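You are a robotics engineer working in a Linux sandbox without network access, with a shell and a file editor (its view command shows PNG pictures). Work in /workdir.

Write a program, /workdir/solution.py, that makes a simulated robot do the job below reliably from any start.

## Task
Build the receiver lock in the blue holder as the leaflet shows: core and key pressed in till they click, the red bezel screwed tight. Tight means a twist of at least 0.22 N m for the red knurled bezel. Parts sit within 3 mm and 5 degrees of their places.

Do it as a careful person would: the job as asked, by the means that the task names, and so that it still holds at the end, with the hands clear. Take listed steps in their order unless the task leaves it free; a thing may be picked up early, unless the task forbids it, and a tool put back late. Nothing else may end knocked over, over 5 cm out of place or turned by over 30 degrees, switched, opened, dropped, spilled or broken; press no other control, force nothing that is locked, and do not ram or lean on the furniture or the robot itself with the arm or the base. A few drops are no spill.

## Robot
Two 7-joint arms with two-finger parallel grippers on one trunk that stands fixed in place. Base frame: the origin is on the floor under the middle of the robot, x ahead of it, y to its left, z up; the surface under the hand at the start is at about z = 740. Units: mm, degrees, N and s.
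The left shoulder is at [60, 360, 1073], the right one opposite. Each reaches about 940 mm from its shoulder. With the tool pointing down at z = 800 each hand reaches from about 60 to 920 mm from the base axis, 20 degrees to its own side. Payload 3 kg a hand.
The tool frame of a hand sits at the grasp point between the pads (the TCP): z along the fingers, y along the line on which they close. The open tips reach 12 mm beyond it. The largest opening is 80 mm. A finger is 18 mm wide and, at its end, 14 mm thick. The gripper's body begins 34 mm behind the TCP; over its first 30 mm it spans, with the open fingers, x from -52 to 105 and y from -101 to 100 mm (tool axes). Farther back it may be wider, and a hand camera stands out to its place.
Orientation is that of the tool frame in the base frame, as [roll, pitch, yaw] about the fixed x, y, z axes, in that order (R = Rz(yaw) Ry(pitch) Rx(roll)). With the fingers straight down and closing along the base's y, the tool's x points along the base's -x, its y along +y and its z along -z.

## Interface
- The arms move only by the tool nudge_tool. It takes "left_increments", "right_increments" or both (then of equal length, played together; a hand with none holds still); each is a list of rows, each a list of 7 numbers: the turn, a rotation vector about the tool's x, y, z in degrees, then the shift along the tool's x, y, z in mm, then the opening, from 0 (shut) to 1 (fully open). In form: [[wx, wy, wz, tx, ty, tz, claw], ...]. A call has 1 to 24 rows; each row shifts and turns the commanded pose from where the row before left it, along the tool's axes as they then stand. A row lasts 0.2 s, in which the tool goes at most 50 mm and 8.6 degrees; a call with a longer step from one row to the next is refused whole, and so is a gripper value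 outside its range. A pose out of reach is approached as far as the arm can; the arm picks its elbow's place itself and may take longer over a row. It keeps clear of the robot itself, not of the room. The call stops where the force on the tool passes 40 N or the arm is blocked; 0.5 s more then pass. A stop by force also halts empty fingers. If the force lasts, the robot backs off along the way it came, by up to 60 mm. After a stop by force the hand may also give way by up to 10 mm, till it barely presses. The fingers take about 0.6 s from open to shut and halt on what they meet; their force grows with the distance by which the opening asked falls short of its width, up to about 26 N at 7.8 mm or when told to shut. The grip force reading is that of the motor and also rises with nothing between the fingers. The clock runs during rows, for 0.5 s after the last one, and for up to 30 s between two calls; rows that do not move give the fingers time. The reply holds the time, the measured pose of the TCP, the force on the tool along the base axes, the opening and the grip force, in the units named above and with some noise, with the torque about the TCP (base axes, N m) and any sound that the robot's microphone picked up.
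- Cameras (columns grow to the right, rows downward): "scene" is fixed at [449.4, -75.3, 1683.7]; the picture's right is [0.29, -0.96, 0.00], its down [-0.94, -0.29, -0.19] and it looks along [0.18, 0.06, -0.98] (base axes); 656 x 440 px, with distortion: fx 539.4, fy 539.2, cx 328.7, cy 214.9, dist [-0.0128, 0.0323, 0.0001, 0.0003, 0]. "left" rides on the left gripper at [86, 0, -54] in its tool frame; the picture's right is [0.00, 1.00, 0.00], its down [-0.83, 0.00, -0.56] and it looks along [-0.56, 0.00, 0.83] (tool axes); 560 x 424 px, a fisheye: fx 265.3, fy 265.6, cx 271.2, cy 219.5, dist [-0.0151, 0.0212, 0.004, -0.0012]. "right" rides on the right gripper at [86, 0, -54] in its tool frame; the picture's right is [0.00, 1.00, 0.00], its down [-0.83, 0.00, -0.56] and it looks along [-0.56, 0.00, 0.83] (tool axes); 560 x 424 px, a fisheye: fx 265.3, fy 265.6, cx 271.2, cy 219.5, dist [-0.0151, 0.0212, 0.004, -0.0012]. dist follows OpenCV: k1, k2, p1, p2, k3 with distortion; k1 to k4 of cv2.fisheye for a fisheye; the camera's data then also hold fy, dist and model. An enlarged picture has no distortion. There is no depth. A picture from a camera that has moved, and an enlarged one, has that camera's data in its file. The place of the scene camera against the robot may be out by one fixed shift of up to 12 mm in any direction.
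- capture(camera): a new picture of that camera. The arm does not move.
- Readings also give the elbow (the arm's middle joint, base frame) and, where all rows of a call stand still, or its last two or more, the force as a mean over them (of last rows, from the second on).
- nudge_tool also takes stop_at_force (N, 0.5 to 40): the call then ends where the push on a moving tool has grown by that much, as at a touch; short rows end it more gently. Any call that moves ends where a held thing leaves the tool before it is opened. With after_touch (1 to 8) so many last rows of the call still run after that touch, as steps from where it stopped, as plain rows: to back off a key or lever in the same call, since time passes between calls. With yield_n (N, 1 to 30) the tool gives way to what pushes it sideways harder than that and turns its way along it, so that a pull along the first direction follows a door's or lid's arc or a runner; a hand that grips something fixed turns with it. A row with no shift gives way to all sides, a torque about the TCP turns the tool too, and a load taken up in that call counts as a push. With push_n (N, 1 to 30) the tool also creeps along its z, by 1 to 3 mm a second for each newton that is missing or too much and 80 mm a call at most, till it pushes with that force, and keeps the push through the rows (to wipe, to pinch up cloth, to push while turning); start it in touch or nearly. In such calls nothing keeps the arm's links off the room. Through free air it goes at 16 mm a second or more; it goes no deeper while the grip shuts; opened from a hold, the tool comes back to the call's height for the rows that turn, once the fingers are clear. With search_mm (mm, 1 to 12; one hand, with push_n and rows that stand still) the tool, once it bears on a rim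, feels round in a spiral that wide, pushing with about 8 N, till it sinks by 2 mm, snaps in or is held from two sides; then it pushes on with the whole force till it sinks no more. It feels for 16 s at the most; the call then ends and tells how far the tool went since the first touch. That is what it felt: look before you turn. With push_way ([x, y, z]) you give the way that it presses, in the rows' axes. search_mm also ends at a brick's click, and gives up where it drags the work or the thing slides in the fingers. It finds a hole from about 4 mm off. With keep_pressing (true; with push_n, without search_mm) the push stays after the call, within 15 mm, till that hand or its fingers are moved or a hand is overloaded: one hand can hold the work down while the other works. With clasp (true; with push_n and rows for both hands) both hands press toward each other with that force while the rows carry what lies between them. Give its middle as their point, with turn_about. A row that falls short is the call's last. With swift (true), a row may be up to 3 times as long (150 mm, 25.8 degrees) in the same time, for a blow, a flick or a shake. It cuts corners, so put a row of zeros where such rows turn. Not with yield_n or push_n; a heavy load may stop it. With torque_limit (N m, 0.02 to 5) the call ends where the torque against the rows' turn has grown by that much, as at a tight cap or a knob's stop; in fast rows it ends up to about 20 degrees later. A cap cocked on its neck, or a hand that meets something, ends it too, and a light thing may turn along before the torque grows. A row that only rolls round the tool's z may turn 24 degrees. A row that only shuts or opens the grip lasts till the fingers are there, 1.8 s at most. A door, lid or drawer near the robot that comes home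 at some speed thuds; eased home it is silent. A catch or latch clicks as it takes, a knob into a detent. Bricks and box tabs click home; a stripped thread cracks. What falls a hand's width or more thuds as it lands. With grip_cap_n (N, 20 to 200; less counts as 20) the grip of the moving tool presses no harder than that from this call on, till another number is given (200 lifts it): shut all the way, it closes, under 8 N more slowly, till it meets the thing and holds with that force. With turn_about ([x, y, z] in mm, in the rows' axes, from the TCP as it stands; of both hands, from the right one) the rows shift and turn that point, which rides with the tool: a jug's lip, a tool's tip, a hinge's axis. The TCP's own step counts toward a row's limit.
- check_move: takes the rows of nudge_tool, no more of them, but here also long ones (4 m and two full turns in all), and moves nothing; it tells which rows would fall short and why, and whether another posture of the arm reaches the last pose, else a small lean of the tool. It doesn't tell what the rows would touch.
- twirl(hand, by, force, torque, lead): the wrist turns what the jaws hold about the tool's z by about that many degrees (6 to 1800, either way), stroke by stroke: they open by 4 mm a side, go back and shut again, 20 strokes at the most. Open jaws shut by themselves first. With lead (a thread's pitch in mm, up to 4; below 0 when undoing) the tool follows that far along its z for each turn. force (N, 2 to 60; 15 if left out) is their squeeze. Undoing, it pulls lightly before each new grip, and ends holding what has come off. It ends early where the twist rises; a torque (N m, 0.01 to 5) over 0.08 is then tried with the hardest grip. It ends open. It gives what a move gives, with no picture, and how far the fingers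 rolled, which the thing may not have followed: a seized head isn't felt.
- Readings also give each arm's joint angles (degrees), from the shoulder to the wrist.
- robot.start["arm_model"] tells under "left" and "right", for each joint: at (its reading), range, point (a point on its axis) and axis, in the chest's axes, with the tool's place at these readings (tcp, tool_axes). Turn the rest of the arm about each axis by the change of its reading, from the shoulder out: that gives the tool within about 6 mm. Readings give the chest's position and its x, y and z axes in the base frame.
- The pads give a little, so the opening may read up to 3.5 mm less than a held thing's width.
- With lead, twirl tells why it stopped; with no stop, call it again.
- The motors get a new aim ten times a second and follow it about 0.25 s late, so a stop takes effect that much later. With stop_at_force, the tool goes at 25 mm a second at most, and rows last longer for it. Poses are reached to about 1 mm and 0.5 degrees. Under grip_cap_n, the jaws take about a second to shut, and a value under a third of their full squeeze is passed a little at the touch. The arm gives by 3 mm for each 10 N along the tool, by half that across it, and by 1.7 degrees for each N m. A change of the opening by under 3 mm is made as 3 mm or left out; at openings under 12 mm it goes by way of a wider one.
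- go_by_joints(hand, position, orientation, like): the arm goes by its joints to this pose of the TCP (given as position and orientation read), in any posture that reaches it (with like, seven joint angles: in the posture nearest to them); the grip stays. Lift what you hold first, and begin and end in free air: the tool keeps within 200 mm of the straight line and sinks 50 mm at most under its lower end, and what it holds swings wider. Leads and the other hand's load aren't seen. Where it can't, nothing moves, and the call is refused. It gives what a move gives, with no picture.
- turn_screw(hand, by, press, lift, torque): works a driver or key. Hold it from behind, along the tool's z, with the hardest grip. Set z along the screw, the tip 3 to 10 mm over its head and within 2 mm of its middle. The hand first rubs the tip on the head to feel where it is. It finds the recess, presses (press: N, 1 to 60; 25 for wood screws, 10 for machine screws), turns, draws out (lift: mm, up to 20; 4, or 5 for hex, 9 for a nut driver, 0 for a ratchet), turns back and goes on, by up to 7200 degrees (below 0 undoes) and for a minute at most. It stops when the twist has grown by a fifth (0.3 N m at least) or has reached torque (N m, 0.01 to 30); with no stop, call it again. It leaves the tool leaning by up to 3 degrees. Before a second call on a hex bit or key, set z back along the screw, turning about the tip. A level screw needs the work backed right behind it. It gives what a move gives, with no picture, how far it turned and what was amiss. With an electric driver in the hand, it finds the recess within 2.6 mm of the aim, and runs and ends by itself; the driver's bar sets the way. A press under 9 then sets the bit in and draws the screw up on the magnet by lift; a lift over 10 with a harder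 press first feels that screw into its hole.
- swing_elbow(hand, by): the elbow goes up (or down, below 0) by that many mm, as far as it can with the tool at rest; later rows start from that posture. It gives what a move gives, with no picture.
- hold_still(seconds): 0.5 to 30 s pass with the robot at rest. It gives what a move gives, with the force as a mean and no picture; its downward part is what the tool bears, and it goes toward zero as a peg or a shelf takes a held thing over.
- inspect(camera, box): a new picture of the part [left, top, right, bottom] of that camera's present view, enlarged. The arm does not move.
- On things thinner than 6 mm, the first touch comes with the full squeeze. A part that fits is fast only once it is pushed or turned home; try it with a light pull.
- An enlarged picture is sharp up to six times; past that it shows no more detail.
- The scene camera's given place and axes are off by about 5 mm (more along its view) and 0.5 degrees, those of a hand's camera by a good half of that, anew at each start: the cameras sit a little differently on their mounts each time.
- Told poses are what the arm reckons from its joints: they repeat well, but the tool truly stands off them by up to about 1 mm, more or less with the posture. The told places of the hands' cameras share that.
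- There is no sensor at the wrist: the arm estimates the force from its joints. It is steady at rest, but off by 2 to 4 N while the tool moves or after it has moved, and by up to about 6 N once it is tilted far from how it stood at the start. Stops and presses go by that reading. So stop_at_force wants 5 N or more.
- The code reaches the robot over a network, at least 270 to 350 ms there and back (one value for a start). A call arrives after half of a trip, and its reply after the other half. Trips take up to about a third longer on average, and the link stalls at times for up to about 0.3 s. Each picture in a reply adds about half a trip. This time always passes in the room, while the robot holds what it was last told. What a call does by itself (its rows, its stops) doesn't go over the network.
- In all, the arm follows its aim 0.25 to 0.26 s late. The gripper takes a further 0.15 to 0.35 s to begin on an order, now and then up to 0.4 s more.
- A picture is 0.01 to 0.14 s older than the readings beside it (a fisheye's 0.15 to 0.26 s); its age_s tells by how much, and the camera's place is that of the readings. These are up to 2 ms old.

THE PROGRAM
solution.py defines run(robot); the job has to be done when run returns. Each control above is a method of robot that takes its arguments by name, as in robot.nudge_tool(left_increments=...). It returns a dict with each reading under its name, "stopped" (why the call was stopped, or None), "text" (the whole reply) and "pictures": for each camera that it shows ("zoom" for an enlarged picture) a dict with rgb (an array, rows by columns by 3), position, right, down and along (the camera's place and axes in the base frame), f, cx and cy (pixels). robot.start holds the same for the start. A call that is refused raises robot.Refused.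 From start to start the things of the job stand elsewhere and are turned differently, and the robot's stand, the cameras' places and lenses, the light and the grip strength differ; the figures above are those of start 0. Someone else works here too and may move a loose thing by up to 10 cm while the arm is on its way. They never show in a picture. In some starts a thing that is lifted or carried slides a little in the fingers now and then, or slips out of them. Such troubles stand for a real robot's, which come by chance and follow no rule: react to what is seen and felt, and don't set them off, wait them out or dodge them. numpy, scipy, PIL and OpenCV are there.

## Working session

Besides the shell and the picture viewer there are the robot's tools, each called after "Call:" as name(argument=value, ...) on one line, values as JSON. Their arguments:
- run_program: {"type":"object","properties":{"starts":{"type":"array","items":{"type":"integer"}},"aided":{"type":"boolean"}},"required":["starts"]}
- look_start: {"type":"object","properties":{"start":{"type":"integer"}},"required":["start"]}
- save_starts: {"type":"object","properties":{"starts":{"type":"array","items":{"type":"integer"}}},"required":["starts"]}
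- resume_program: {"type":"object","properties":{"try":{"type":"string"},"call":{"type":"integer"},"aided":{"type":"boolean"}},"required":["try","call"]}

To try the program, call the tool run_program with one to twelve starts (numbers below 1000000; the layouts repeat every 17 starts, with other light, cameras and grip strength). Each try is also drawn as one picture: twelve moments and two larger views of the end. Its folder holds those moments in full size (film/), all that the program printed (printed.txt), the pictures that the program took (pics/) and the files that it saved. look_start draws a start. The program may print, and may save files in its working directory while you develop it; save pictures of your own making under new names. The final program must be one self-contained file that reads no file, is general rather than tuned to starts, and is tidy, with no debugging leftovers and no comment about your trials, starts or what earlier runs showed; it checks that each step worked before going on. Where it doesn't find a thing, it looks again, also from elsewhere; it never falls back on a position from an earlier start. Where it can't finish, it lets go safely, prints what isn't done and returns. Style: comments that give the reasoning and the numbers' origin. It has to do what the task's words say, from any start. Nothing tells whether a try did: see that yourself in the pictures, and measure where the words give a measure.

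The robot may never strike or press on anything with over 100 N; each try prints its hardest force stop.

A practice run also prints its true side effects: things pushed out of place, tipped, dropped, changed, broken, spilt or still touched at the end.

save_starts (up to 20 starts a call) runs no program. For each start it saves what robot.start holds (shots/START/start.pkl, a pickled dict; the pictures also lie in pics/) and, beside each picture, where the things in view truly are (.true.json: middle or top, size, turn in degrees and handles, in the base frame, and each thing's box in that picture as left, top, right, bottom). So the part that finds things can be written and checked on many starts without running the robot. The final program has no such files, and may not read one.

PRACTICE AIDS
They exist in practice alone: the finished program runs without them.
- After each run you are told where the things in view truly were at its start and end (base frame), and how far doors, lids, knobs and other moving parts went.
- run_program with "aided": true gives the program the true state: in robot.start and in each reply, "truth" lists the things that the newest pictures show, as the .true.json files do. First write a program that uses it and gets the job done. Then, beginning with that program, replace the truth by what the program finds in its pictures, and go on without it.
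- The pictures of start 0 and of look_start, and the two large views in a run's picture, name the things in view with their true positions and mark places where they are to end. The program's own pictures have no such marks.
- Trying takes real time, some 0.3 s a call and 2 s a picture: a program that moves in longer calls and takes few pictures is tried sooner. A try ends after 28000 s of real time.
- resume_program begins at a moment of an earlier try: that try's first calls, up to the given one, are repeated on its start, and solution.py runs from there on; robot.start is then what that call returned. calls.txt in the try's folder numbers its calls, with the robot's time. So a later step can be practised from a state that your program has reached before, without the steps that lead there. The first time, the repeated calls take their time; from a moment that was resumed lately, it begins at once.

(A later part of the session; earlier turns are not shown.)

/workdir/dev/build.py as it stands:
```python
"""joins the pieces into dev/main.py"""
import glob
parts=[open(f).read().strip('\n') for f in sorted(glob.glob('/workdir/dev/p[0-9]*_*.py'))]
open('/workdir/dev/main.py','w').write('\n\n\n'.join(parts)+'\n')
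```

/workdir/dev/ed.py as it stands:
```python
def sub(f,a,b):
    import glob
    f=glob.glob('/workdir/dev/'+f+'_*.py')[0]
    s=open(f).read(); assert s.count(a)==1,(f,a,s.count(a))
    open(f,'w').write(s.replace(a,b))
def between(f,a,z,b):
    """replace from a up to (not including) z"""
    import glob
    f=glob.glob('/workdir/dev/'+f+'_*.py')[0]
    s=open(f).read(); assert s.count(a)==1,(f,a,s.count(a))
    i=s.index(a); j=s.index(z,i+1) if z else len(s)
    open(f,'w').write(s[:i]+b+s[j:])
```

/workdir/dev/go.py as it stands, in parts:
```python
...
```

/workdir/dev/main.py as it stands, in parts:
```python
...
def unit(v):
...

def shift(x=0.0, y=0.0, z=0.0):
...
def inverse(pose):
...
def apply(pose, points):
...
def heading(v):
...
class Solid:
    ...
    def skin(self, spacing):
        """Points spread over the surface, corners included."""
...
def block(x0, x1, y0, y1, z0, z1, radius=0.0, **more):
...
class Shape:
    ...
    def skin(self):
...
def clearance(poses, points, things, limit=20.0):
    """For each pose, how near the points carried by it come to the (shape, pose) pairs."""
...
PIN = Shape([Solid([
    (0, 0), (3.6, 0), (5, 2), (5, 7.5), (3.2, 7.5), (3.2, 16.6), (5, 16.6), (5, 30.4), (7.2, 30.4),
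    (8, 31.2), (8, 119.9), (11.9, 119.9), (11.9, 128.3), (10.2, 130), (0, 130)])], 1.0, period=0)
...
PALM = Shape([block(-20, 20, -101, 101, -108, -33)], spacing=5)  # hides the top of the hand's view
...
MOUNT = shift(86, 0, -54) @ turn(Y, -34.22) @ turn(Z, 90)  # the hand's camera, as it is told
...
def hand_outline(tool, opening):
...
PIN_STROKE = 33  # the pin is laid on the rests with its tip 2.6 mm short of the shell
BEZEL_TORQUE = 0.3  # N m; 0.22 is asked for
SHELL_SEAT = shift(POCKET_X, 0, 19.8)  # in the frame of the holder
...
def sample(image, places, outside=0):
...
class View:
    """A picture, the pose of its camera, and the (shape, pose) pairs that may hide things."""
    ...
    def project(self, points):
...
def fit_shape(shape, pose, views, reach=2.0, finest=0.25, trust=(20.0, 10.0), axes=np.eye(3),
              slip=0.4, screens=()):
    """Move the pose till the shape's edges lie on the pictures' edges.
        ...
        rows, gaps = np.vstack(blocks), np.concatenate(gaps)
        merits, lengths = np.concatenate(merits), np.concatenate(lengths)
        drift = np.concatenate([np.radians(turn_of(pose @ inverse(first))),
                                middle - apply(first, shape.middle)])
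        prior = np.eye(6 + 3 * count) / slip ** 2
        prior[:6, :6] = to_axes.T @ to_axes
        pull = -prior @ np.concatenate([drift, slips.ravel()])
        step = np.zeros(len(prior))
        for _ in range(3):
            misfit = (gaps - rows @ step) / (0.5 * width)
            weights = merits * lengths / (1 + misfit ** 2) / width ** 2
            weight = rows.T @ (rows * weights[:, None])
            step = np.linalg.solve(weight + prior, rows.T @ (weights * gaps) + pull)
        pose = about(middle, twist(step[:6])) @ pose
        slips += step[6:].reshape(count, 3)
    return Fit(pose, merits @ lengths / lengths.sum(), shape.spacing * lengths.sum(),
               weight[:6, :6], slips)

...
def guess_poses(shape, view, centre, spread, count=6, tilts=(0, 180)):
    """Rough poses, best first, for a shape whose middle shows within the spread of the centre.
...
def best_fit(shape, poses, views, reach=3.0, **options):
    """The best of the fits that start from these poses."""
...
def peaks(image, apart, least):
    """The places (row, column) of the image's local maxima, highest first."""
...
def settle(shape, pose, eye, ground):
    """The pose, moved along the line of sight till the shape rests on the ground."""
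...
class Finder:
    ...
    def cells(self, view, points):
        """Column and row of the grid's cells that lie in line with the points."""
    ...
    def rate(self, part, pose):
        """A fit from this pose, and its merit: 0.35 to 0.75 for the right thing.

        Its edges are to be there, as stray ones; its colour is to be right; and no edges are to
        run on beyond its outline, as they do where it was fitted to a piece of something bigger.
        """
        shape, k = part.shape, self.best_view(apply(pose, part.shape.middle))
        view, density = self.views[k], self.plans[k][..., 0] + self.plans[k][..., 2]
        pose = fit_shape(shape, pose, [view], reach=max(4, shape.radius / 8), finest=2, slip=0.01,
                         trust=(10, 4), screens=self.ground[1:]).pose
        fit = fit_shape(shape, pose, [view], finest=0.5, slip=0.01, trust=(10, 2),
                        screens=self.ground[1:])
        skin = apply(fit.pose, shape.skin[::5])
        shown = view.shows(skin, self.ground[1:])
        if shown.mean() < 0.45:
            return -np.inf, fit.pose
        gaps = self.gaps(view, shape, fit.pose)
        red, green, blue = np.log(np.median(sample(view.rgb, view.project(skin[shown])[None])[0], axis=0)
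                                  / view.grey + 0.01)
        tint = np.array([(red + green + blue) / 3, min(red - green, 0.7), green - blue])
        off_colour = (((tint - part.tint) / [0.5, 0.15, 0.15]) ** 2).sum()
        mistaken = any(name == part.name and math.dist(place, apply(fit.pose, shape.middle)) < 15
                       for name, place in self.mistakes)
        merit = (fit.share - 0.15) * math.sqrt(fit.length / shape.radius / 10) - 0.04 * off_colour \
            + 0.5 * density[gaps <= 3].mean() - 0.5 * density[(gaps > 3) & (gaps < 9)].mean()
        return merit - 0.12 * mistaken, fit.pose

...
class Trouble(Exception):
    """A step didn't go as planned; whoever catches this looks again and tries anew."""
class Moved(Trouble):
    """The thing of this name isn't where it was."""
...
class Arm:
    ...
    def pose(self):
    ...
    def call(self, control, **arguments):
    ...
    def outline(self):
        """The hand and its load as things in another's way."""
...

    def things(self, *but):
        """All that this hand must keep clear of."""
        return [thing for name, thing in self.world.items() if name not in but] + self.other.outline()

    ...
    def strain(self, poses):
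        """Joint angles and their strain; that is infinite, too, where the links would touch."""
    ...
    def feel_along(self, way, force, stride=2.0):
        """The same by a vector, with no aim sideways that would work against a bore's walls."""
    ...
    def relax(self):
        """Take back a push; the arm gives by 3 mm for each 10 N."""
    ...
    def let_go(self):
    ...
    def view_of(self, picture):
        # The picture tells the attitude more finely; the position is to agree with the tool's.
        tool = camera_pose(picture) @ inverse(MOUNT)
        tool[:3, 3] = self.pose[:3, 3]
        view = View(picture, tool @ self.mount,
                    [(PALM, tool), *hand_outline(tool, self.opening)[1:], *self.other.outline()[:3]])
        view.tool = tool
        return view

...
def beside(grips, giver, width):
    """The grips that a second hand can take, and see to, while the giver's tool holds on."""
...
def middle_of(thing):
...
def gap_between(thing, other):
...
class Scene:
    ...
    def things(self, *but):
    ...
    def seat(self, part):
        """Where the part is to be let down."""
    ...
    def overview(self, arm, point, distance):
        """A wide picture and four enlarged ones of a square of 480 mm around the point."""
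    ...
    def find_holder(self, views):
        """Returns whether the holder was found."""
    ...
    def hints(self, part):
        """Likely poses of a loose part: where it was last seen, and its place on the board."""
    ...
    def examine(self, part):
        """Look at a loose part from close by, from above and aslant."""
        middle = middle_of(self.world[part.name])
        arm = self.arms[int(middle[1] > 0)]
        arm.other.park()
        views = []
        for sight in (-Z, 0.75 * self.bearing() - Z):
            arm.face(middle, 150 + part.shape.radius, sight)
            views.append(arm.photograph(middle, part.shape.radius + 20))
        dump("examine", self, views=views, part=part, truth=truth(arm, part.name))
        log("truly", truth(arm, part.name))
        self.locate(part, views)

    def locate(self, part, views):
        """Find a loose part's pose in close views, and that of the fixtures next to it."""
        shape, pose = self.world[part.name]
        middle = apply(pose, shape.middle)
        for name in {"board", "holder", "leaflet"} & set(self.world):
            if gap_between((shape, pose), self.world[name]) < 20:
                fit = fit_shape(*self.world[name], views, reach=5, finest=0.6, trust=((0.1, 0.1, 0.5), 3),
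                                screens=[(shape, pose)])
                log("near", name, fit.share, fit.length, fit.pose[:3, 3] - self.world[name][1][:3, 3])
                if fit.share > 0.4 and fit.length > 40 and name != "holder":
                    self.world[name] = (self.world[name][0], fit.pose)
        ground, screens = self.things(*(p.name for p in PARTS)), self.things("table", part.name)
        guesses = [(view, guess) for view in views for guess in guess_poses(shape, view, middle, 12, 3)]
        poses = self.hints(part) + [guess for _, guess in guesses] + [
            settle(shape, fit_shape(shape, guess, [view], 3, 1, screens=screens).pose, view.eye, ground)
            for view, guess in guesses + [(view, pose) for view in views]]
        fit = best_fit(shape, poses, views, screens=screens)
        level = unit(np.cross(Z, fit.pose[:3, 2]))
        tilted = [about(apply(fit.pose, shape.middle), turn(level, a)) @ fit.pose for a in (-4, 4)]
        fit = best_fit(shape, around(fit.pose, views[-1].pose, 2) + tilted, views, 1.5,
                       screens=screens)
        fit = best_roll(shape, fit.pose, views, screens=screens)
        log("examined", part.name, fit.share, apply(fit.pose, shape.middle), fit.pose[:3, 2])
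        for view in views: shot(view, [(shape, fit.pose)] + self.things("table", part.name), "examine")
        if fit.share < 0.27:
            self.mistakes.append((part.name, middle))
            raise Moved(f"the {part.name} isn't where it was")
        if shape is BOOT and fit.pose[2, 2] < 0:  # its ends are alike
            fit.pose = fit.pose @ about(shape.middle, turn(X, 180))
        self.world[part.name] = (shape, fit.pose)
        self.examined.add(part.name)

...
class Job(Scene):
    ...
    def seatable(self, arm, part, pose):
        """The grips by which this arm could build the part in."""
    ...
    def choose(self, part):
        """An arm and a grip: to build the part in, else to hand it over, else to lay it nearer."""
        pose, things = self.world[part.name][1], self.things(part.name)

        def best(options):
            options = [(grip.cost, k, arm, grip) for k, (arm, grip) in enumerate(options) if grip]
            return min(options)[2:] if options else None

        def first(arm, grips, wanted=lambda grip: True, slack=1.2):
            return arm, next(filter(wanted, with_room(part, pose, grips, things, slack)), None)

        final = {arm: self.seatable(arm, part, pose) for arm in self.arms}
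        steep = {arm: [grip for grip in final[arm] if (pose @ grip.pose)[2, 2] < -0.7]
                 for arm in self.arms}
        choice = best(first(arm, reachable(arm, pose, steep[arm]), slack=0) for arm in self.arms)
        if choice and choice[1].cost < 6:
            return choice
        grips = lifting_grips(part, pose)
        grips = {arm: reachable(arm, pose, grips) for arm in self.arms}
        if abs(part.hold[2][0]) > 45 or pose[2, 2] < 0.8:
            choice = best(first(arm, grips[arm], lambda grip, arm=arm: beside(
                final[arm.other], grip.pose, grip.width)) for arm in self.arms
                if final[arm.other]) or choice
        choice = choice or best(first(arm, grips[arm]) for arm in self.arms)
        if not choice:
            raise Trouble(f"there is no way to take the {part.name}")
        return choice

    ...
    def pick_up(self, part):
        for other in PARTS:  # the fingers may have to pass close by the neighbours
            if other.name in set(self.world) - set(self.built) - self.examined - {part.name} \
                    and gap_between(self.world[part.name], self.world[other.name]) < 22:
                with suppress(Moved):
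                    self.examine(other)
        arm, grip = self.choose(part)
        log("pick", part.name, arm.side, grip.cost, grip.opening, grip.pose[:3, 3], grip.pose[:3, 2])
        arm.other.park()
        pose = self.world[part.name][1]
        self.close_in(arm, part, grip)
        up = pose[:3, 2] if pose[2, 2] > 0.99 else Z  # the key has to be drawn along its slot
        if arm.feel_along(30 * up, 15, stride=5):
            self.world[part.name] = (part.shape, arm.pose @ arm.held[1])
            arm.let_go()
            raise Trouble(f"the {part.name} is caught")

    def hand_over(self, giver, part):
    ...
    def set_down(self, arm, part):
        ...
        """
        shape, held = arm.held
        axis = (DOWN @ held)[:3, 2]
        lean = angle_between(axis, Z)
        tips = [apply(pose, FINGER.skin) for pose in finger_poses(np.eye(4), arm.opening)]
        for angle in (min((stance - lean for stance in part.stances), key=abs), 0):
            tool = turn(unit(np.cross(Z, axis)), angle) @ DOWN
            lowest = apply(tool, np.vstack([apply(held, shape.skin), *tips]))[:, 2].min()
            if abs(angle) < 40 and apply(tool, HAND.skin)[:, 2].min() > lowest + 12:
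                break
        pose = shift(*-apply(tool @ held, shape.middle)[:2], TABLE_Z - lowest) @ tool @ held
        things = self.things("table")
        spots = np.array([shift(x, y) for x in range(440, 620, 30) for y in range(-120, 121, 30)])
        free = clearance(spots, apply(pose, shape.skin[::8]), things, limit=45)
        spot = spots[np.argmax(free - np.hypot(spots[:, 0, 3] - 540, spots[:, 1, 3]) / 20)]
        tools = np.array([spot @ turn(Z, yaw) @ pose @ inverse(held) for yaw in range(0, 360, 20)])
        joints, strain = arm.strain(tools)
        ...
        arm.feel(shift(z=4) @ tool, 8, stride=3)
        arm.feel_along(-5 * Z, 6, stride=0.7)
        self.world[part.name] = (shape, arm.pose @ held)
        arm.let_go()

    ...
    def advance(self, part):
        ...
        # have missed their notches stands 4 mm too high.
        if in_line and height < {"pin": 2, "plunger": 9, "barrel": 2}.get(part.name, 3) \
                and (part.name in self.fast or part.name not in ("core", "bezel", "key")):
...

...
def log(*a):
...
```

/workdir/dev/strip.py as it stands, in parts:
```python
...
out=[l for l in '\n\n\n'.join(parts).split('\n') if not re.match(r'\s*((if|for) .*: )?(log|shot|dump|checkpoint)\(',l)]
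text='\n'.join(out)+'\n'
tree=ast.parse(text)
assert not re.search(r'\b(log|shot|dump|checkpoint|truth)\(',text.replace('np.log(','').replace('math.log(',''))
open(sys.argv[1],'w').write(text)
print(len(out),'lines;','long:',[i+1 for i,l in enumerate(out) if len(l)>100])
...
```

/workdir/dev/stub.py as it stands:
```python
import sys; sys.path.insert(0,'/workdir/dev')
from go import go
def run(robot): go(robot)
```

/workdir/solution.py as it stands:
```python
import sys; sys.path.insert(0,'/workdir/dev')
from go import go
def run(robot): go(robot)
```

```bash
cd /workdir/dev; python3 - <<'E'
from ed import *
sub('p7','''        if fit.share < 0.27:
            self.mistakes.append((part.name, middle))
''','''        # A fit that is sunk into a fixture has taken a piece of that for the part.
        if fit.share < 0.27 or clearance(fit.pose, shape.skin[::7], ground, limit=1)[0] < -4:
            self.mistakes.append((part.name, middle))
''')
sub('p4','''        mistaken = any(name == part.name''','''        mistaken = sum(name == part.name''')
sub('p8',"apply(tool, HAND.skin)[:, 2].min() > lowest + 12:","apply(tool, HAND.skin)[:, 2].min() > lowest + 5:")
sub('p8','''        arm.feel_along(-5 * Z, 6, stride=0.7)
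''','''        arm.feel_along(-5 * Z, 6, stride=0.7)
        arm.relax()
''')
between('p8','''        for _ in range(3):
            reply = arm.call("twirl"''','''        arm.let_go()

    def advance''','''
        def reaches(torque, by):
            reply = arm.call("twirl", hand=arm.side, by=by, force=20, torque=torque, lead=2)
            log("twirl", torque, reply["fingers rolled"], reply["strokes"], arm.pose[:3, 3] - start[:3, 3], arm.force, arm.opening)
            return "torque asked" in (reply["stopped"] or "")

        # It runs freely for three turns. Then half as much again as is asked for gives a margin;
        # if the fingers slip before that, the lower torques tell whether they have done enough.
        if any(reaches(0.7 * TIGHT, 700) for _ in range(3)) \\
                and any(reaches(margin * TIGHT, 80) for margin in (1.5, 1.25, 1.05)):
            self.fast.add(part.name)
''')
sub('p2',"BEZEL_TORQUE = 0.3  # N m; 0.22 is asked for","TIGHT = 0.22  # N m, as the task asks of the bezel")
sub('p8','''{"pin": 2, "plunger": 9, "barrel": 2}.get(part.name, 3)''','''{"plunger": 9, "boot": 3, "key": 3}.get(part.name, 2)''')
sub('p8','''            raise Trouble(f"there is no way to take the {part.name}")''','''            kind = Moved if self.troubles % 3 == 2 else Trouble  # is it the part at all?
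            self.mistakes += [(part.name, middle_of(self.world[part.name]))] * (kind is Moved)
            raise kind(f"there is no way to take the {part.name}")''')
E
grep -h "] advance" ../runs/02[23]_start*/out.txt | awk '{gsub(/[\[\]]/," "); if ($3<5 && $3>-5 && $4<5 && $4>-5 && $5<4 && $5>-9) print $5}' | sort -n | tr '\n' ' '
```

```text
-1.5 -1.21 -1.2 -1.19 -1. -0.95 -0.92 -0.89 -0.86 -0.85 -0.82 -0.77 -0.76 -0.75 -0.68 -0.67 -0.65 -0.64 -0.61 -0.6 -0.59 -0.59 -0.59 -0.59 -0.58 -0.57 -0.55 -0.55 -0.54 -0.52 -0.52 -0.49 -0.49 -0.49 -0.48 -0.47 -0.47 -0.43 -0.43 -0.42 -0.42 -0.41 -0.4 -0.4 -0.4 -0.39 -0.37 -0.34 -0.31 -0.28 -0.28 -0.26 -0.23 -0.23 -0.22 -0.21 -0.19 -0.19 -0.18 -0.14 -0.11 -0.11 -0.1 -0.1 -0.08 -0.07 -0.04 -0.03 0.03 0.04 0.06 0.06 0.11 0.12 0.19 0.21 0.22 0.23 0.23 0.27 0.28 0.35 0.4 0.4 0.43 0.49 0.52 0.55 0.55 0.55 0.59 0.62 0.63 0.65 0.71 0.8 0.8 0.86 0.87 0.88 0.92 0.93 0.94 0.94 0.97 0.98 0.98 1.01 1.06 1.07 1.12 1.14 1.14 1.17 1.17 1.23 1.23 1.24 1.26 1.26 1.3 1.31 1.39 1.57 1.62 1.7 3.11 3.29 3.37 3.46 3.48 3.49 3.5 3.5 3.56 3.59 3.67 3.92 
```

```bash
cd /workdir/dev; python3 - <<'E'
from ed import *
between('p8','''        if not choice:
            kind = Moved''','''        return choice

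    def close_in''','''        if not choice and self.troubles % 3 == 2:  # something else may have been taken for it
            self.mistakes.append((part.name, middle_of(self.world[part.name])))
            raise Moved(f"this may not be the {part.name}")
        if not choice:
            raise Trouble(f"there is no way to take the {part.name}")
''')
import glob,re,collections,numpy as np
R=collections.defaultdict(list)
for f in glob.glob('../runs/02[23]_start*/out.txt'):
    last=None
    for l in open(f):
        if '=====' in l or 'is built' in l:
            if last is not None: R[p].append(last)
            p=l.split()[-2]; last=None
        if '] advance' in l: last=[float(x) for x in re.findall(r'-?\d+\.\d*',l)]
for p,v in R.items(): print(p,len(v),np.min(v,0),np.max(v,0))
E
python3 build.py; python3 strip.py ../solution.py; awk 'length>100{print FILENAME": "FNR": "$0}' p[1-8]_*.py | grep -v "log(\|shot(\|dump("
```

```text
shell 19 [-0.73 -0.45  0.55  0.07] [0.69 0.78 1.39 0.45]
pin 17 [-0.67 -1.18 -0.58  0.07] [0.96 1.82 1.7  1.02]
plunger 15 [-0.52 -0.51 -1.21  0.  ] [0.5  0.46 1.62 0.48]
barrel 15 [-0.53 -0.56 -0.92  0.11] [0.69 0.39 0.11 0.75]
core 15 [-0.44 -0.39 -0.68  0.14] [ 0.72  0.47 -0.23  0.67]
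boot 15 [-0.63 -0.53 -1.5   0.05] [0.86 0.81 0.43 1.65]
bezel 15 [-0.42 -0.54 -0.59  0.24] [0.67 0.71 0.86 1.04]
key 15 [-0.32 -0.69 -1.19  0.23] [0.68 0.83 1.24 1.91]
2218 lines; long: [394, 714, 794, 905, 920, 925, 954, 971, 997, 1063, 1153, 1342, 1373, 1440, 1547, 1702, 1767, 1772, 1774, 1809, 1813, 1937, 2015, 2067, 2122]
p2_models.py: 23:     block(-102.5, 102.5, -45, 45, 0, 15, blunt=True), block(-81.55, -33.45, -21.05, 21.05, 15, 19.8),
p3_vision.py: 176:     lengths, ways, size = shape.spacing * np.linalg.norm(ways, axis=1), unit(ways), shape.radius / 16
p3_vision.py: 256:     return [shift(*(axes[:3, :2] @ offset)) @ pose for offset in product((0, -step, step), repeat=2)]
p4_search.py: 97:         tensor = cv2.GaussianBlur(tensor * np.clip(power / 3 - 0.3, 0, 1) / (power + 1e-6), (0, 0), 2)
p4_search.py: 112:         return [self.grid[row, column] for row, column in peaks(np.max(bends, axis=0), 6, 0.04)[:25]]
p4_search.py: 117:         cv2.fillConvexPoly(outside, cv2.convexHull(self.cells(view, apply(pose, shape.skin[::3]))), 0)
p4_search.py: 163:             found += [self.rate(part, settle(shape, pose, view.eye, self.ground)) for pose in guesses]
p4_search.py: 190:         while options := {part: found for part, found in options.items() if found and found[0][0] > 0.2}:
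p5_arm.py: 56:             jacobian = np.concatenate([np.cross(axes, tool[:, None, :3, 3] - points) / 300, axes], 2)
p5_arm.py: 147:         return [thing for name, thing in self.world.items() if name not in but] + self.other.outline()
p5_arm.py: 338:                     [(PALM, tool), *hand_outline(tool, self.opening)[1:], *self.other.outline()[:3]])
p5_arm.py: 369:                 poses.append(shift(*(point - distance * line - apply(attitude, MOUNT[:3, 3]))) @ attitude)
p6_grips.py: 32:     """Those grips in which only the pads' faces meet the part, even if off along it by the slack."""
p6_grips.py: 139:         fair = (give_strain < 1)[:, None] & (side * takes[..., 1, 2] > 0.2) & (takes[..., 2, 2] < 0.1)
p7_scene.py: 145:             if arm.held and self.find_holder(self.overview(arm, self.world["holder"][1][:3, 3], 330)):
p7_scene.py: 217:                 fit = fit_shape(*self.world[name], views, reach=5, finest=0.6, trust=((0.1, 0.1, 0.5), 3),
p7_scene.py: 223:         guesses = [(view, guess) for view in views for guess in guess_poses(shape, view, middle, 12, 3)]
p7_scene.py: 225:             settle(shape, fit_shape(shape, guess, [view], 3, 1, screens=screens).pose, view.eye, ground)
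p7_scene.py: 265:         slides, trust = [shift(*(way * down)) for way in (4, 8, 12, 16)], ((1.5, 6, 6), (1.5, 0.3, 2))
p7_scene.py: 269:             slides += [shift(x, 0, z) for x, z in ((-8, 0), (-4, 0), (4, 0), (8, 0), (0, -4), (0, 4))]
p8_job.py: 117:         grips = beside(self.seatable(taker, part, giver.pose @ held), inverse(held), giver.opening + 1)
p8_job.py: 198:             mouth = apply(shift(z=part.mouth) @ self.seat(part), part.shape.middle * (part.name == "pin"))
p8_job.py: 257:             costs.append((strain + np.abs(joints - arm.joints).max(axis=1) / 200).reshape(2, -1).max(axis=0))
p8_job.py: 314:         """Whether the part, as it was just seen, is home; if not, do the next thing that it needs."""
```

```bash
cd /workdir/dev; python3 - <<'E'
from ed import *
sub('p8','''{"plunger": 9, "boot": 3, "key": 3}.get(part.name, 2)''','''{"pin": 2, "plunger": 9, "barrel": 2, "bezel": 2}.get(part.name, 3)''')
sub('p2','''blunt=True), block(-81.55, -33.45,''','''blunt=True),
    block(-81.55, -33.45,''')
sub('p3','''    lengths, ways, size = shape.spacing * np.linalg.norm(ways, axis=1), unit(ways), shape.radius / 16
''','''    lengths, ways = shape.spacing * np.linalg.norm(ways, axis=1), unit(ways)
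    size = shape.radius / 16
''')
sub('p3','''    return [shift(*(axes[:3, :2] @ offset)) @ pose for offset in product((0, -step, step), repeat=2)]''','''    return [shift(*(axes[:3, :2] @ way)) @ pose for way in product((0, -step, step), repeat=2)]''')
sub('p4','''        tensor = cv2.GaussianBlur(tensor * np.clip(power / 3 - 0.3, 0, 1) / (power + 1e-6), (0, 0), 2)
''','''        tensor *= np.clip(power / 3 - 0.3, 0, 1) / (power + 1e-6)  # all clear edges count alike
        tensor = cv2.GaussianBlur(tensor, (0, 0), 2)
''')
sub('p4','''        return [self.grid[row, column] for row, column in peaks(np.max(bends, axis=0), 6, 0.04)[:25]]''','''        return [self.grid[tuple(cell)] for cell in peaks(np.max(bends, axis=0), 6, 0.04)[:25]]''')
sub('p4','''        cv2.fillConvexPoly(outside, cv2.convexHull(self.cells(view, apply(pose, shape.skin[::3]))), 0)
''','''        outline = cv2.convexHull(self.cells(view, apply(pose, shape.skin[::3])))
        cv2.fillConvexPoly(outside, outline, 0)
''')
sub('p4','''        red, green, blue = np.log(np.median(sample(view.rgb, view.project(skin[shown])[None])[0], axis=0)
                                  / view.grey + 0.01)
''','''        colour = np.median(sample(view.rgb, view.project(skin[shown])[None])[0], axis=0)
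        red, green, blue = np.log(colour / view.grey + 0.01)
''')
sub('p4','''            found += [self.rate(part, settle(shape, pose, view.eye, self.ground)) for pose in guesses]
''','''            found += [self.rate(part, settle(shape, guess, view.eye, self.ground))
                      for guess in guesses]
''')
sub('p4','''        while options := {part: found for part, found in options.items() if found and found[0][0] > 0.2}:
''','''        while options := {part: found for part, found in options.items()
                          if found and found[0][0] > 0.2}:
''')
sub('p5','''            jacobian = np.concatenate([np.cross(axes, tool[:, None, :3, 3] - points) / 300, axes], 2)
''','''            levers = (tool[:, None, :3, 3] - points) / 300
            jacobian = np.concatenate([np.cross(axes, levers), axes], axis=2)
''')
sub('p5','''        return [thing for name, thing in self.world.items() if name not in but] + self.other.outline()
''','''        return [*self.world.values(), *self.other.outline()]
''')
sub('p5','''    def things(self, *but):
        """All that this''','''    def things(self):
        """All that this''')
sub('p5','''        view = View(picture, tool @ self.mount,
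                    [(PALM, tool), *hand_outline(tool, self.opening)[1:], *self.other.outline()[:3]])
''','''        screens = [(PALM, tool), *hand_outline(tool, self.opening)[1:], *self.other.outline()[:3]]
        view = View(picture, tool @ self.mount, screens)
''')
sub('p5','''                poses.append(shift(*(point - distance * line - apply(attitude, MOUNT[:3, 3]))) @ attitude)
''','''                eye = point - distance * line
                poses.append(shift(*eye) @ attitude @ shift(*-MOUNT[:3, 3]))
''')
sub('p6','''"""Those grips in which only the pads' faces meet the part, even if off along it by the slack."""''','''"""The grips in which only the pads' faces meet the part, even if they are off by the slack."""''')
sub('p6','''        fair = (give_strain < 1)[:, None] & (side * takes[..., 1, 2] > 0.2) & (takes[..., 2, 2] < 0.1)
        give, grip = np.nonzero(fair)
''','''        from_own_side = (side * takes[..., 1, 2] > 0.2) & (takes[..., 2, 2] < 0.1)
        give, grip = np.nonzero((give_strain < 1)[:, None] & from_own_side)
''')
sub('p7','''            if arm.held and self.find_holder(self.overview(arm, self.world["holder"][1][:3, 3], 330)):
''','''            if arm.held and self.find_holder(
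                    self.overview(arm, middle_of(self.world["holder"]), 330)):
''')
sub('p7','''                fit = fit_shape(*self.world[name], views, reach=5, finest=0.6, trust=((0.1, 0.1, 0.5), 3),
                                screens=[(shape, pose)])
''','''                fit = fit_shape(*self.world[name], views, reach=5, finest=0.6,
                                trust=((0.1, 0.1, 0.5), 3), screens=[(shape, pose)])
''')
sub('p7','''        for name in {"board", "holder", "leaflet"} & set(self.world):
            if gap_between((shape, pose), self.world[name]) < 20:
''','''        for name in ("board", "leaflet"):
            if name in self.world and gap_between((shape, pose), self.world[name]) < 20:
''')
sub('p7',''' and fit.length > 40 and name != "holder":''',''' and fit.length > 40:''')
between('p7','''        guesses = [(view, guess) for view in views''','''        fit = best_fit(shape, poses, views, screens=screens)''','''        poses = self.hints(part)
        for view in views:  # one view leaves the distance open; the part rests on something
            guesses = guess_poses(shape, view, middle, 12, 3)
            fits = [fit_shape(shape, guess, [view], 3, 1, screens=screens)
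                    for guess in (pose, *guesses)]
            poses += guesses + [settle(shape, fit.pose, view.eye, ground) for fit in fits]
''')
sub('p7','''        slides, trust = [shift(*(way * down)) for way in (4, 8, 12, 16)], ((1.5, 6, 6), (1.5, 0.3, 2))
''','''        slides = [shift(*(way * down)) for way in (4, 8, 12, 16)]
        trust = (1.5, 6, 6), (1.5, 0.3, 2)  # the pads leave it free only along their faces
''')
sub('p7','''            slides += [shift(x, 0, z) for x, z in ((-8, 0), (-4, 0), (4, 0), (8, 0), (0, -4), (0, 4))]
''','''            slides += [shift(x=x) for x in (-8, -4, 4, 8)] + [shift(z=-4), shift(z=4)]
''')
sub('p8','''        grips = beside(self.seatable(taker, part, giver.pose @ held), inverse(held), giver.opening + 1)
''','''        grips = self.seatable(taker, part, giver.pose @ held)
        grips = beside(grips, inverse(held), giver.opening + 1)
''')
sub('p8','''        views = []
        for radius in (75,''','''        # Pictures are to take in the part and what it will first touch: the pin, both its rests.
        mouth = apply(shift(z=part.mouth) @ self.seat(part), PIN.middle * (part.name == "pin"))
        views = []
        for radius in (75,''')
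sub('p8','''            mouth = apply(shift(z=part.mouth) @ self.seat(part), part.shape.middle * (part.name == "pin"))
''','')
sub('p8','''            costs.append((strain + np.abs(joints - arm.joints).max(axis=1) / 200).reshape(2, -1).max(axis=0))
''','''            strain += np.abs(joints - arm.joints).max(axis=1) / 200
            costs.append(strain.reshape(2, -1).max(axis=0))
''')
sub('p8','''"""Whether the part, as it was just seen, is home; if not, do the next thing that it needs."""''','''"""Whether the part, as it was just seen, is home; if not, do what it needs next."""''')
E
python3 build.py; python3 strip.py ../solution.py; cd ..; python3 -c "import solution"
```

```text
2233 lines; long: [2144]
```

```bash
cd /workdir/dev; python3 - <<'E'
from ed import *
between('p8','''        # Heights are seen to about 1 mm''','''            roll = heading(off[:3, 0])''','''        # Heights are seen to about 1 mm, the plunger's in its bore less well. A barrel whose lugs
        # have missed their notches stands 4 mm too high, a bezel on top of its thread 3.4 mm.
        leeway = {"pin": 2, "plunger": 9, "barrel": 2, "bezel": 2}.get(part.name, 3)
        loose = part.name in ("core", "bezel", "key") and part.name not in self.fast
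        if in_line and height < leeway and not loose:
''')
E
python3 build.py; python3 strip.py ../solution.py; cd ..; python3 -c "import solution"
```

```text
2234 lines; long: []
```

Call:
run_program(starts=[48,46,36,49,37,40,43,44])

```text
start 48: the program ran to its end; ended at 979 s after 434 calls; force stops 0; side effects: none; picture: runs/025_start48/film.png
truly, at the start (base frame, mm): blue lock holder middle [781.0, -32.0, 756.0], turned 96.0 degrees; chrome lock shell middle [782.0, 335.0, 779.0], turned -90.0 degrees; long steel pin middle [850.0, 262.0, 765.0], turned 1.0 degrees; dark plunger middle [865.0, 142.0, 759.0], turned 161.0 degrees; brass barrel middle [690.0, 137.0, 762.0], turned -140.0 degrees; rubber boot middle [730.0, 387.0, 758.0], turned 32.0 degrees; black faced core middle [744.0, 161.0, 758.0], turned -63.0 degrees; red knurled bezel middle [686.0, 278.0, 756.0], turned 50.0 degrees; orange key middle [708.0, 180.0, 775.0], turned -90.0 degrees; receiver parts board middle [772.0, 255.0, 752.0], turned -90.0 degrees
truly, at the end (base frame, mm): blue lock holder middle [781.0, -32.0, 756.0], turned 96.0 degrees; chrome lock shell middle [787.0, -90.0, 790.0], turned -84.0 degrees; long steel pin middle [781.0, -37.0, 771.0], turned 6.0 degrees; brass barrel middle [787.0, -89.0, 807.0], turned -83.0 degrees; rubber boot middle [730.0, 387.0, 758.0], turned 32.0 degrees; black faced core middle [744.0, 161.0, 758.0], turned -63.0 degrees; red knurled bezel middle [686.0, 278.0, 756.0], turned 50.0 degrees; orange key middle [708.0, 180.0, 775.0], turned -90.0 degrees; green t-shirt middle [713.0, -547.0, 781.0], its own corners (two of the hem, then the upper outer ends) [[844.0, -548.0, 743.0], [697.0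, -571.0, 742.0], [810.0, -442.0, 741.0], [798.0, -613.0, 741.0]], the middle of its top edge [583.0, -521.0, 748.0], 13% lying open
core: this may not be the core
core: there is no way to take the core
core: there is no way to take the core
core: this may not be the core
core: there is no way to take the core
core: there is no way to take the core
core: this may not be the core
core: the core isn't where it was
core: the core isn't where it was
core: the core isn't where it was
core: there is no way to take the core
core: there is no way to take the core
core: this may not be the core
core: the holder or the core is nowhere to be seen
Not built in: core, boot, bezel, key

start 46: the program ran to its end; ended at 936 s after 434 calls; force stops 0; side effects: none; picture: runs/025_start46/film.png
truly, at the start (base frame, mm): blue lock holder middle [625.0, -143.0, 756.0], turned -36.0 degrees; chrome lock shell middle [568.0, 257.0, 779.0], turned -138.0 degrees; long steel pin middle [743.0, 212.0, 765.0], turned 1.0 degrees; dark plunger middle [707.0, 211.0, 759.0], turned -104.0 degrees; brass barrel middle [694.0, 350.0, 750.0], turned 14.0 degrees; rubber boot middle [603.0, 335.0, 759.0], turned 116.0 degrees; black faced core middle [659.0, 185.0, 758.0], turned -74.0 degrees; red knurled bezel middle [600.0, 200.0, 756.0], turned -90.0 degrees; orange key middle [601.0, 130.0, 775.0], turned -90.0 degrees; receiver parts board middle [665.0, 205.0, 752.0], turned -90.0 degrees; receiver lock leaflet middle [909.0, 17.0, 873.0], turned -88.0 degrees
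truly, at the end (base frame, mm): blue lock holder middle [625.0, -143.0, 756.0], turned -36.0 degrees; chrome lock shell middle [579.0, -110.0, 790.0], turned 144.0 degrees; long steel pin middle [621.0, -141.0, 771.0], turned 54.0 degrees; dark plunger middle [579.0, -109.0, 784.0], turned -137.0 degrees; brass barrel middle [579.0, -110.0, 807.0], turned -38.0 degrees; rubber boot middle [579.0, -109.0, 797.0], turned 24.0 degrees; black faced core middle [579.0, -110.0, 814.0], turned 140.0 degrees; red knurled bezel middle [579.0, -110.0, 817.0], turned -145.0 degrees; orange key middle [579.0, -110.0, 833.0], turned -34.0 degrees; green t-shirt middle [613.0, -597.0, 781.0], its own corners (two of the hem, then the upper outer ends) [[744.0, -598.0, 743.0], [597.0, -621.0, 742.0], [709.0, -492.0, 741.0], [698.0, -664.0, 741.0]], the middle of its top edge [482.0, -571.0, 748.0], 13% lying open
The lock is built.

start 36: the program ran to its end; ended at 1006 s after 461 calls; force stops 0; side effects: none; picture: runs/025_start36/film.png
truly, at the start (base frame, mm): blue lock holder middle [740.0, -118.0, 756.0], turned 90.0 degrees; chrome lock shell middle [624.0, 258.0, 779.0], turned 102.0 degrees; long steel pin middle [793.0, 262.0, 765.0], turned 2.0 degrees; dark plunger middle [854.0, 203.0, 750.0], turned 88.0 degrees; brass barrel middle [856.0, 287.0, 750.0], turned 3.0 degrees; rubber boot middle [662.0, 384.0, 759.0], turned 111.0 degrees; black faced core middle [630.0, 128.0, 754.0], turned -73.0 degrees; red knurled bezel middle [777.0, 380.0, 755.0], turned 125.0 degrees; orange key middle [651.0, 180.0, 775.0], turned -90.0 degrees; receiver parts board middle [715.0, 255.0, 752.0], turned -90.0 degrees; receiver lock leaflet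 middle [968.0, 38.0, 873.0], turned -89.0 degrees
truly, at the end (base frame, mm): blue lock holder middle [740.0, -118.0, 756.0], turned 90.0 degrees; chrome lock shell middle [740.0, -175.0, 790.0], turned 91.0 degrees; long steel pin middle [740.0, -122.0, 771.0], turned 0.0 degrees; dark plunger middle [740.0, -176.0, 784.0], turned -33.0 degrees; brass barrel middle [740.0, -175.0, 807.0], turned -91.0 degrees; rubber boot middle [740.0, -175.0, 797.0], turned 44.0 degrees; black faced core middle [740.0, -175.0, 814.0], turned 86.0 degrees; red knurled bezel middle [740.0, -175.0, 817.0], turned 50.0 degrees; orange key middle [740.0, -175.0, 833.0], turned -88.0 degrees; green t-shirt middle [663.0, -547.0, 781.0], its own corners (two of the hem, then the upper outer ends) [[794.0, -548.0, 743.0], [647.0, -571.0, 742.0], [759.0, -442.0, 741.0], [748.0, -614.0, 741.0]], the middle of its top edge [532.0, -521.0, 748.0], 13% lying open
The lock is built.

start 49: the program ran to its end; ended at 1503 s after 586 calls; force stops 0; side effects: none; picture: runs/025_start49/film.png
truly, at the start (base frame, mm): blue lock holder middle [613.0, -129.0, 756.0], turned 78.0 degrees; chrome lock shell middle [694.0, 110.0, 779.0], turned 79.0 degrees; long steel pin middle [743.0, 162.0, 765.0], turned 3.0 degrees; dark plunger middle [675.0, 220.0, 759.0], turned 31.0 degrees; brass barrel middle [608.0, 290.0, 750.0], turned -3.0 degrees; rubber boot middle [543.0, 212.0, 758.0], turned -1.0 degrees; black faced core middle [646.0, 63.0, 758.0], turned 48.0 degrees; red knurled bezel middle [583.0, 128.0, 756.0], turned -157.0 degrees; orange key middle [601.0, 80.0, 775.0], turned -90.0 degrees; receiver lock leaflet middle [918.0, -48.0, 873.0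], turned -91.0 degrees; receiver parts board middle [665.0, 155.0, 752.0], turned -90.0 degrees
truly, at the end (base frame, mm): blue lock holder middle [613.0, -129.0, 756.0], turned 78.0 degrees; chrome lock shell middle [601.0, -186.0, 790.0], turned 78.0 degrees; long steel pin middle [612.0, -135.0, 771.0], turned 166.0 degrees; brass barrel middle [601.0, -186.0, 811.0], turned -84.0 degrees; rubber boot middle [543.0, 212.0, 758.0], turned -1.0 degrees; black faced core middle [646.0, 63.0, 758.0], turned 47.0 degrees; red knurled bezel middle [583.0, 128.0, 756.0], turned -157.0 degrees; orange key middle [601.0, 80.0, 775.0], turned -90.0 degrees; green t-shirt middle [613.0, -647.0, 781.0], its own corners (two of the hem, then the upper outer ends) [[744.0, -648.0, 743.0], [597.0, -671.0, 742.0], [709.0, -542.0, 741.0], [698.0, -714.0, 741.0]], the middle of its top edge [482.0, -621.0, 748.0], 13% lying open
barrel: there is no way to take the barrel
barrel: there is no way to take the barrel
barrel: this may not be the barrel
barrel: there is no way to take the barrel
barrel: there is no way to take the barrel
barrel: this may not be the barrel
barrel: the holder or the barrel is nowhere to be seen
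barrel: the barrel isn't where it was
barrel: the holder or the barrel is nowhere to be seen
barrel: the holder or the barrel is nowhere to be seen
barrel: the holder or the barrel is nowhere to be seen
barrel: the holder or the barrel is nowhere to be seen
barrel: the barrel isn't where it was
barrel: the holder or the barrel is nowhere to be seen
Not built in: barrel, core, boot, bezel, key

start 37: the program ran to its end; ended at 968 s after 455 calls; force stops 0; side effects: none; picture: runs/025_start37/film.png
truly, at the start (base frame, mm): blue lock holder middle [663.0, -221.0, 756.0], turned -53.0 degrees; chrome lock shell middle [637.0, 139.0, 779.0], turned 113.0 degrees; long steel pin middle [728.0, 64.0, 765.0], turned 3.0 degrees; dark plunger middle [629.0, 59.0, 759.0], turned -110.0 degrees; brass barrel middle [787.0, 50.0, 750.0], turned -95.0 degrees; rubber boot middle [583.0, 121.0, 762.0], turned -88.0 degrees; black faced core middle [652.0, -103.0, 748.0], turned 111.0 degrees; red knurled bezel middle [733.0, 183.0, 755.0], turned -44.0 degrees; orange key middle [590.0, -24.0, 775.0], turned -88.0 degrees; receiver parts board middle [651.0, 54.0, 752.0], turned -88.0 degrees
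truly, at the end (base frame, mm): blue lock holder middle [663.0, -221.0, 756.0], turned -53.0 degrees; chrome lock shell middle [628.0, -176.0, 790.0], turned 127.0 degrees; long steel pin middle [660.0, -218.0, 771.0], turned -143.0 degrees; brass barrel middle [629.0, -176.0, 807.0], turned 126.0 degrees; rubber boot middle [629.0, -176.0, 797.0], turned -83.0 degrees; black faced core middle [629.0, -176.0, 814.0], turned 122.0 degrees; red knurled bezel middle [628.0, -176.0, 817.0], turned -141.0 degrees; orange key middle [629.0, -177.0, 833.0], turned -54.0 degrees; green t-shirt middle [613.0, -747.0, 781.0], its own corners (two of the hem, then the upper outer ends) [[744.0, -748.0, 743.0], [597.0, -771.0, 742.0], [710.0, -642.0, 741.0], [698.0, -813.0, 741.0]], the middle of its top edge [483.0, -721.0, 748.0], 13% lying open
barrel: stopped (left hand): the held thing left the tool; the commanded pose is now the measured one
boot: the fingers didn't close on the boot
boot: the boot doesn't show in the lock
The lock is built.

start 40: the program ran to its end; ended at 883 s after 407 calls; force stops 0; side effects: none; picture: runs/025_start40/film.png
truly, at the start (base frame, mm): blue lock holder middle [622.0, -81.0, 756.0], turned -17.0 degrees; chrome lock shell middle [580.0, 210.0, 779.0], turned 101.0 degrees; long steel pin middle [743.0, 212.0, 765.0], turned 2.0 degrees; dark plunger middle [619.0, 305.0, 759.0], turned 130.0 degrees; brass barrel middle [757.0, 98.0, 762.0], turned 18.0 degrees; rubber boot middle [691.0, 72.0, 758.0], turned -104.0 degrees; black faced core middle [727.0, 353.0, 748.0], turned 68.0 degrees; red knurled bezel middle [635.0, 129.0, 756.0], turned 10.0 degrees; orange key middle [601.0, 130.0,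 775.0], turned -90.0 degrees; receiver lock leaflet middle [917.0, -1.0, 873.0], turned -91.0 degrees; receiver parts board middle [665.0, 205.0, 752.0], turned -90.0 degrees
truly, at the end (base frame, mm): blue lock holder middle [622.0, -81.0, 756.0], turned -17.0 degrees; chrome lock shell middle [568.0, -64.0, 790.0], turned -17.0 degrees; long steel pin middle [618.0, -80.0, 771.0], turned 71.0 degrees; brass barrel middle [568.0, -65.0, 807.0], turned -19.0 degrees; rubber boot middle [567.0, -65.0, 797.0], turned -12.0 degrees; black faced core middle [568.0, -65.0, 814.0], turned 158.0 degrees; red knurled bezel middle [568.0, -64.0, 817.0], turned -27.0 degrees; orange key middle [568.0, -65.0, 833.0], turned -19.0 degrees; green t-shirt middle [613.0, -597.0, 781.0], its own corners (two of the hem, then the upper outer ends) [[744.0, -598.0, 743.0], [597.0, -621.0, 742.0], [709.0, -492.0, 741.0], [698.0, -664.0, 741.0]], the middle of its top edge [482.0, -571.0, 748.0], 13% lying open
boot: the fingers didn't close on the boot
boot: the boot isn't as it was
boot: the boot isn't where it was
The lock is built.

start 43: the program ran to its end; ended at 930 s after 449 calls; force stops 0; side effects: none; picture: runs/025_start43/film.png
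truly, at the start (base frame, mm): blue lock holder middle [658.0, -65.0, 756.0], turned 16.0 degrees; chrome lock shell middle [665.0, 353.0, 779.0], turned 61.0 degrees; long steel pin middle [743.0, 262.0, 765.0], turned 1.0 degrees; dark plunger middle [773.0, 152.0, 759.0], turned 84.0 degrees; brass barrel middle [557.0, 209.0, 762.0], turned -88.0 degrees; rubber boot middle [713.0, 144.0, 762.0], turned 173.0 degrees; black faced core middle [636.0, 251.0, 758.0], turned 62.0 degrees; red knurled bezel middle [591.0, 124.0, 753.0], turned 162.0 degrees; orange key middle [601.0, 180.0, 775.0], turned -90.0 degrees; receiver parts board middle [665.0, 255.0, 752.0], turned -90.0 degrees; receiver lock leaflet middle [906.0, 74.0, 873.0], turned -88.0 degrees
truly, at the end (base frame, mm): blue lock holder middle [658.0, -65.0, 756.0], turned 16.0 degrees; chrome lock shell middle [603.0, -80.0, 790.0], turned 16.0 degrees; long steel pin middle [654.0, -66.0, 771.0], turned -74.0 degrees; rubber boot middle [603.0, -80.0, 797.0], turned -104.0 degrees; black faced core middle [603.0, -80.0, 814.0], turned -170.0 degrees; red knurled bezel middle [603.0, -80.0, 817.0], turned 122.0 degrees; orange key middle [603.0, -80.0, 833.0], turned -166.0 degrees; green t-shirt middle [613.0, -547.0, 781.0], its own corners (two of the hem, then the upper outer ends) [[744.0, -548.0, 743.0], [597.0, -571.0, 742.0], [709.0, -442.0, 741.0], [698.0, -614.0, 741.0]], the middle of its top edge [482.0, -521.0, 748.0], 13% lying open; receiver parts board middle [665.0, 255.0, 752.0], turned -90.0 degrees
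boot: the fingers didn't close on the boot
boot: stopped in row 5 (left hand): the held thing left the tool; the commanded pose is now the measured one
boot: stopped in row 2 (left hand): the held thing left the tool; the commanded pose is now the measured one
The lock is built.

start 44: the program ran to its end; ended at 985 s after 434 calls; force stops 0; side effects: none; picture: runs/025_start44/film.png
truly, at the start (base frame, mm): blue lock holder middle [732.0, -123.0, 756.0], turned -50.0 degrees; chrome lock shell middle [851.0, 274.0, 779.0], turned -158.0 degrees; long steel pin middle [843.0, 162.0, 765.0], turned 1.0 degrees; dark plunger middle [733.0, 131.0, 759.0], turned 160.0 degrees; brass barrel middle [732.0, 66.0, 762.0], turned 85.0 degrees; rubber boot middle [709.0, 250.0, 762.0], turned 39.0 degrees; black faced core middle [662.0, 178.0, 758.0], turned 9.0 degrees; red knurled bezel middle [822.0, 42.0, 756.0], turned -171.0 degrees; orange key middle [701.0, 80.0, 775.0], turned -90.0 degrees; receiver parts board middle [765.0, 155.0, 752.0], turned -90.0 degrees
truly, at the end (base frame, mm): blue lock holder middle [732.0, -123.0, 756.0], turned -50.0 degrees; chrome lock shell middle [695.0, -80.0, 790.0], turned 130.0 degrees; long steel pin middle [729.0, -120.0, 771.0], turned 40.0 degrees; dark plunger middle [696.0, -80.0, 784.0], turned 137.0 degrees; brass barrel middle [695.0, -80.0, 807.0], turned 129.0 degrees; rubber boot middle [695.0, -79.0, 797.0], turned 10.0 degrees; black faced core middle [695.0, -80.0, 814.0], turned 125.0 degrees; red knurled bezel middle [695.0, -80.0, 817.0], turned 165.0 degrees; orange key middle [696.0, -80.0, 833.0], turned -49.0 degrees; green t-shirt middle [713.0, -647.0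, 781.0], its own corners (two of the hem, then the upper outer ends) [[844.0, -648.0, 743.0], [697.0, -671.0, 742.0], [810.0, -542.0, 741.0], [798.0, -713.0, 741.0]], the middle of its top edge [583.0, -621.0, 748.0], 13% lying open
The lock is built.
```

```bash
cd /workdir; cp solution.py dev/final_025.py; ls runs/025_start49 runs/025_start49/pics | head -130 | tr '\n' ' '; echo; grep -n "inspect" runs/025_start49/calls.txt | sed -n 1,75p | awk '{printf "%s@%s ",$1,$2}'; echo; ls runs/025_start48/pics | wc -l; sed -n 1,5p runs/025_start49/calls.txt
```

```text
runs/025_start49: calls.txt film film.png pics printed.txt solution.py  runs/025_start49/pics: 000_left.json 000_left.png 000_right.json 000_right.png 000_scene.json 000_scene.png 002_zoom.json 002_zoom.png 005_zoom.json 005_zoom.png 009_right.json 009_right.png 010_zoom.json 010_zoom.png 011_zoom.json 011_zoom.png 012_zoom.json 012_zoom.png 013_zoom.json 013_zoom.png 017_left.json 017_left.png 018_zoom.json 018_zoom.png 019_zoom.json 019_zoom.png 020_zoom.json 020_zoom.png 022_zoom.json 022_zoom.png 025_zoom.json 025_zoom.png 027_zoom.json 027_zoom.png 031_zoom.json 031_zoom.png 035_zoom.json 035_zoom.png 045_zoom.json 045_zoom.png 047_zoom.json 047_zoom.png 052_zoom.json 052_zoom.png 065_zoom.json 065_zoom.png 067_zoom.json 067_zoom.png 070_zoom.json 070_zoom.png 075_zoom.json 075_zoom.png 078_zoom.json 078_zoom.png 088_zoom.json 088_zoom.png 093_zoom.json 093_zoom.png 098_zoom.json 098_zoom.png 109_zoom.json 109_zoom.png 123_zoom.json 123_zoom.png 126_zoom.json 126_zoom.png 128_zoom.json 128_zoom.png 132_zoom.json 132_zoom.png 135_zoom.json 135_zoom.png 144_zoom.json 144_zoom.png 146_zoom.json 146_zoom.png 151_zoom.json 151_zoom.png 161_zoom.json 161_zoom.png 164_zoom.json 164_zoom.png 166_zoom.json 166_zoom.png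 170_zoom.json 170_zoom.png 173_zoom.json 173_zoom.png 182_zoom.json 182_zoom.png 189_zoom.json 189_zoom.png 193_zoom.json 193_zoom.png 196_zoom.json 196_zoom.png 208_zoom.json 208_zoom.png 212_zoom.json 212_zoom.png 216_zoom.json 216_zoom.png 226_zoom.json 226_zoom.png 229_zoom.json 229_zoom.png 231_zoom.json 231_zoom.png 233_zoom.json 233_zoom.png 235_zoom.json 235_zoom.png 238_right.json 238_right.png 239_zoom.json 239_zoom.png 240_zoom.json 240_zoom.png 241_zoom.json 241_zoom.png 242_zoom.json 
2:2@1.6 4:4@10.4 8:8@21.4 9:9@22.1 10:10@22.6 11:11@23.2 15:15@31.1 16:16@31.7 17:17@32.2 18:18@32.9 20:20@65.7 22:22@69.0 25:25@76.0 28:28@79.9 36:36@93.3 38:38@97.0 42:42@103.8 52:52@120.5 54:54@125.1 56:56@127.6 60:60@138.0 63:63@141.7 71:71@154.9 75:75@164.4 79:79@171.9 89:89@188.6 101:101@214.6 103:103@218.8 105:105@222.1 108:108@228.1 111:111@231.9 119:119@244.7 121:121@248.6 125:125@255.6 134:134@270.9 137:137@277.6 139:139@280.2 142:142@288.6 145:145@292.4 153:153@305.7 158:158@318.5 162:162@326.7 165:165@330.7 176:176@350.4 179:179@358.0 183:183@365.8 192:192@385.4 194:194@401.4 196:196@403.5 198:198@419.6 200:200@422.1 203:203@440.2 204:204@440.8 205:205@441.3 206:206@441.9 210:210@450.6 211:211@451.2 212:212@451.9 213:213@452.5 217:217@471.6 218:218@472.2 219:219@472.9 220:220@473.4 224:224@480.0 225:225@480.6 226:226@481.1 227:227@481.7 230:230@513.4 232:232@516.6 234:234@529.3 236:236@531.5 238:238@544.5 240:240@547.0 243:243@561.1 244:244@561.7 
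388
1 1.2 s nudge_tool
2 1.6 s inspect
3 10.0 s nudge_tool
4 10.4 s inspect
5 18.4 s nudge_tool
```

```bash
cd /workdir/runs/025_start49/pics; python3 /workdir/dev/mont.py /tmp/m.png 5 0.56 {164,166,170,173,182,189,193,196,208,212,216,226,229,231,233}_zoom.png
```

```text
(no output)
```

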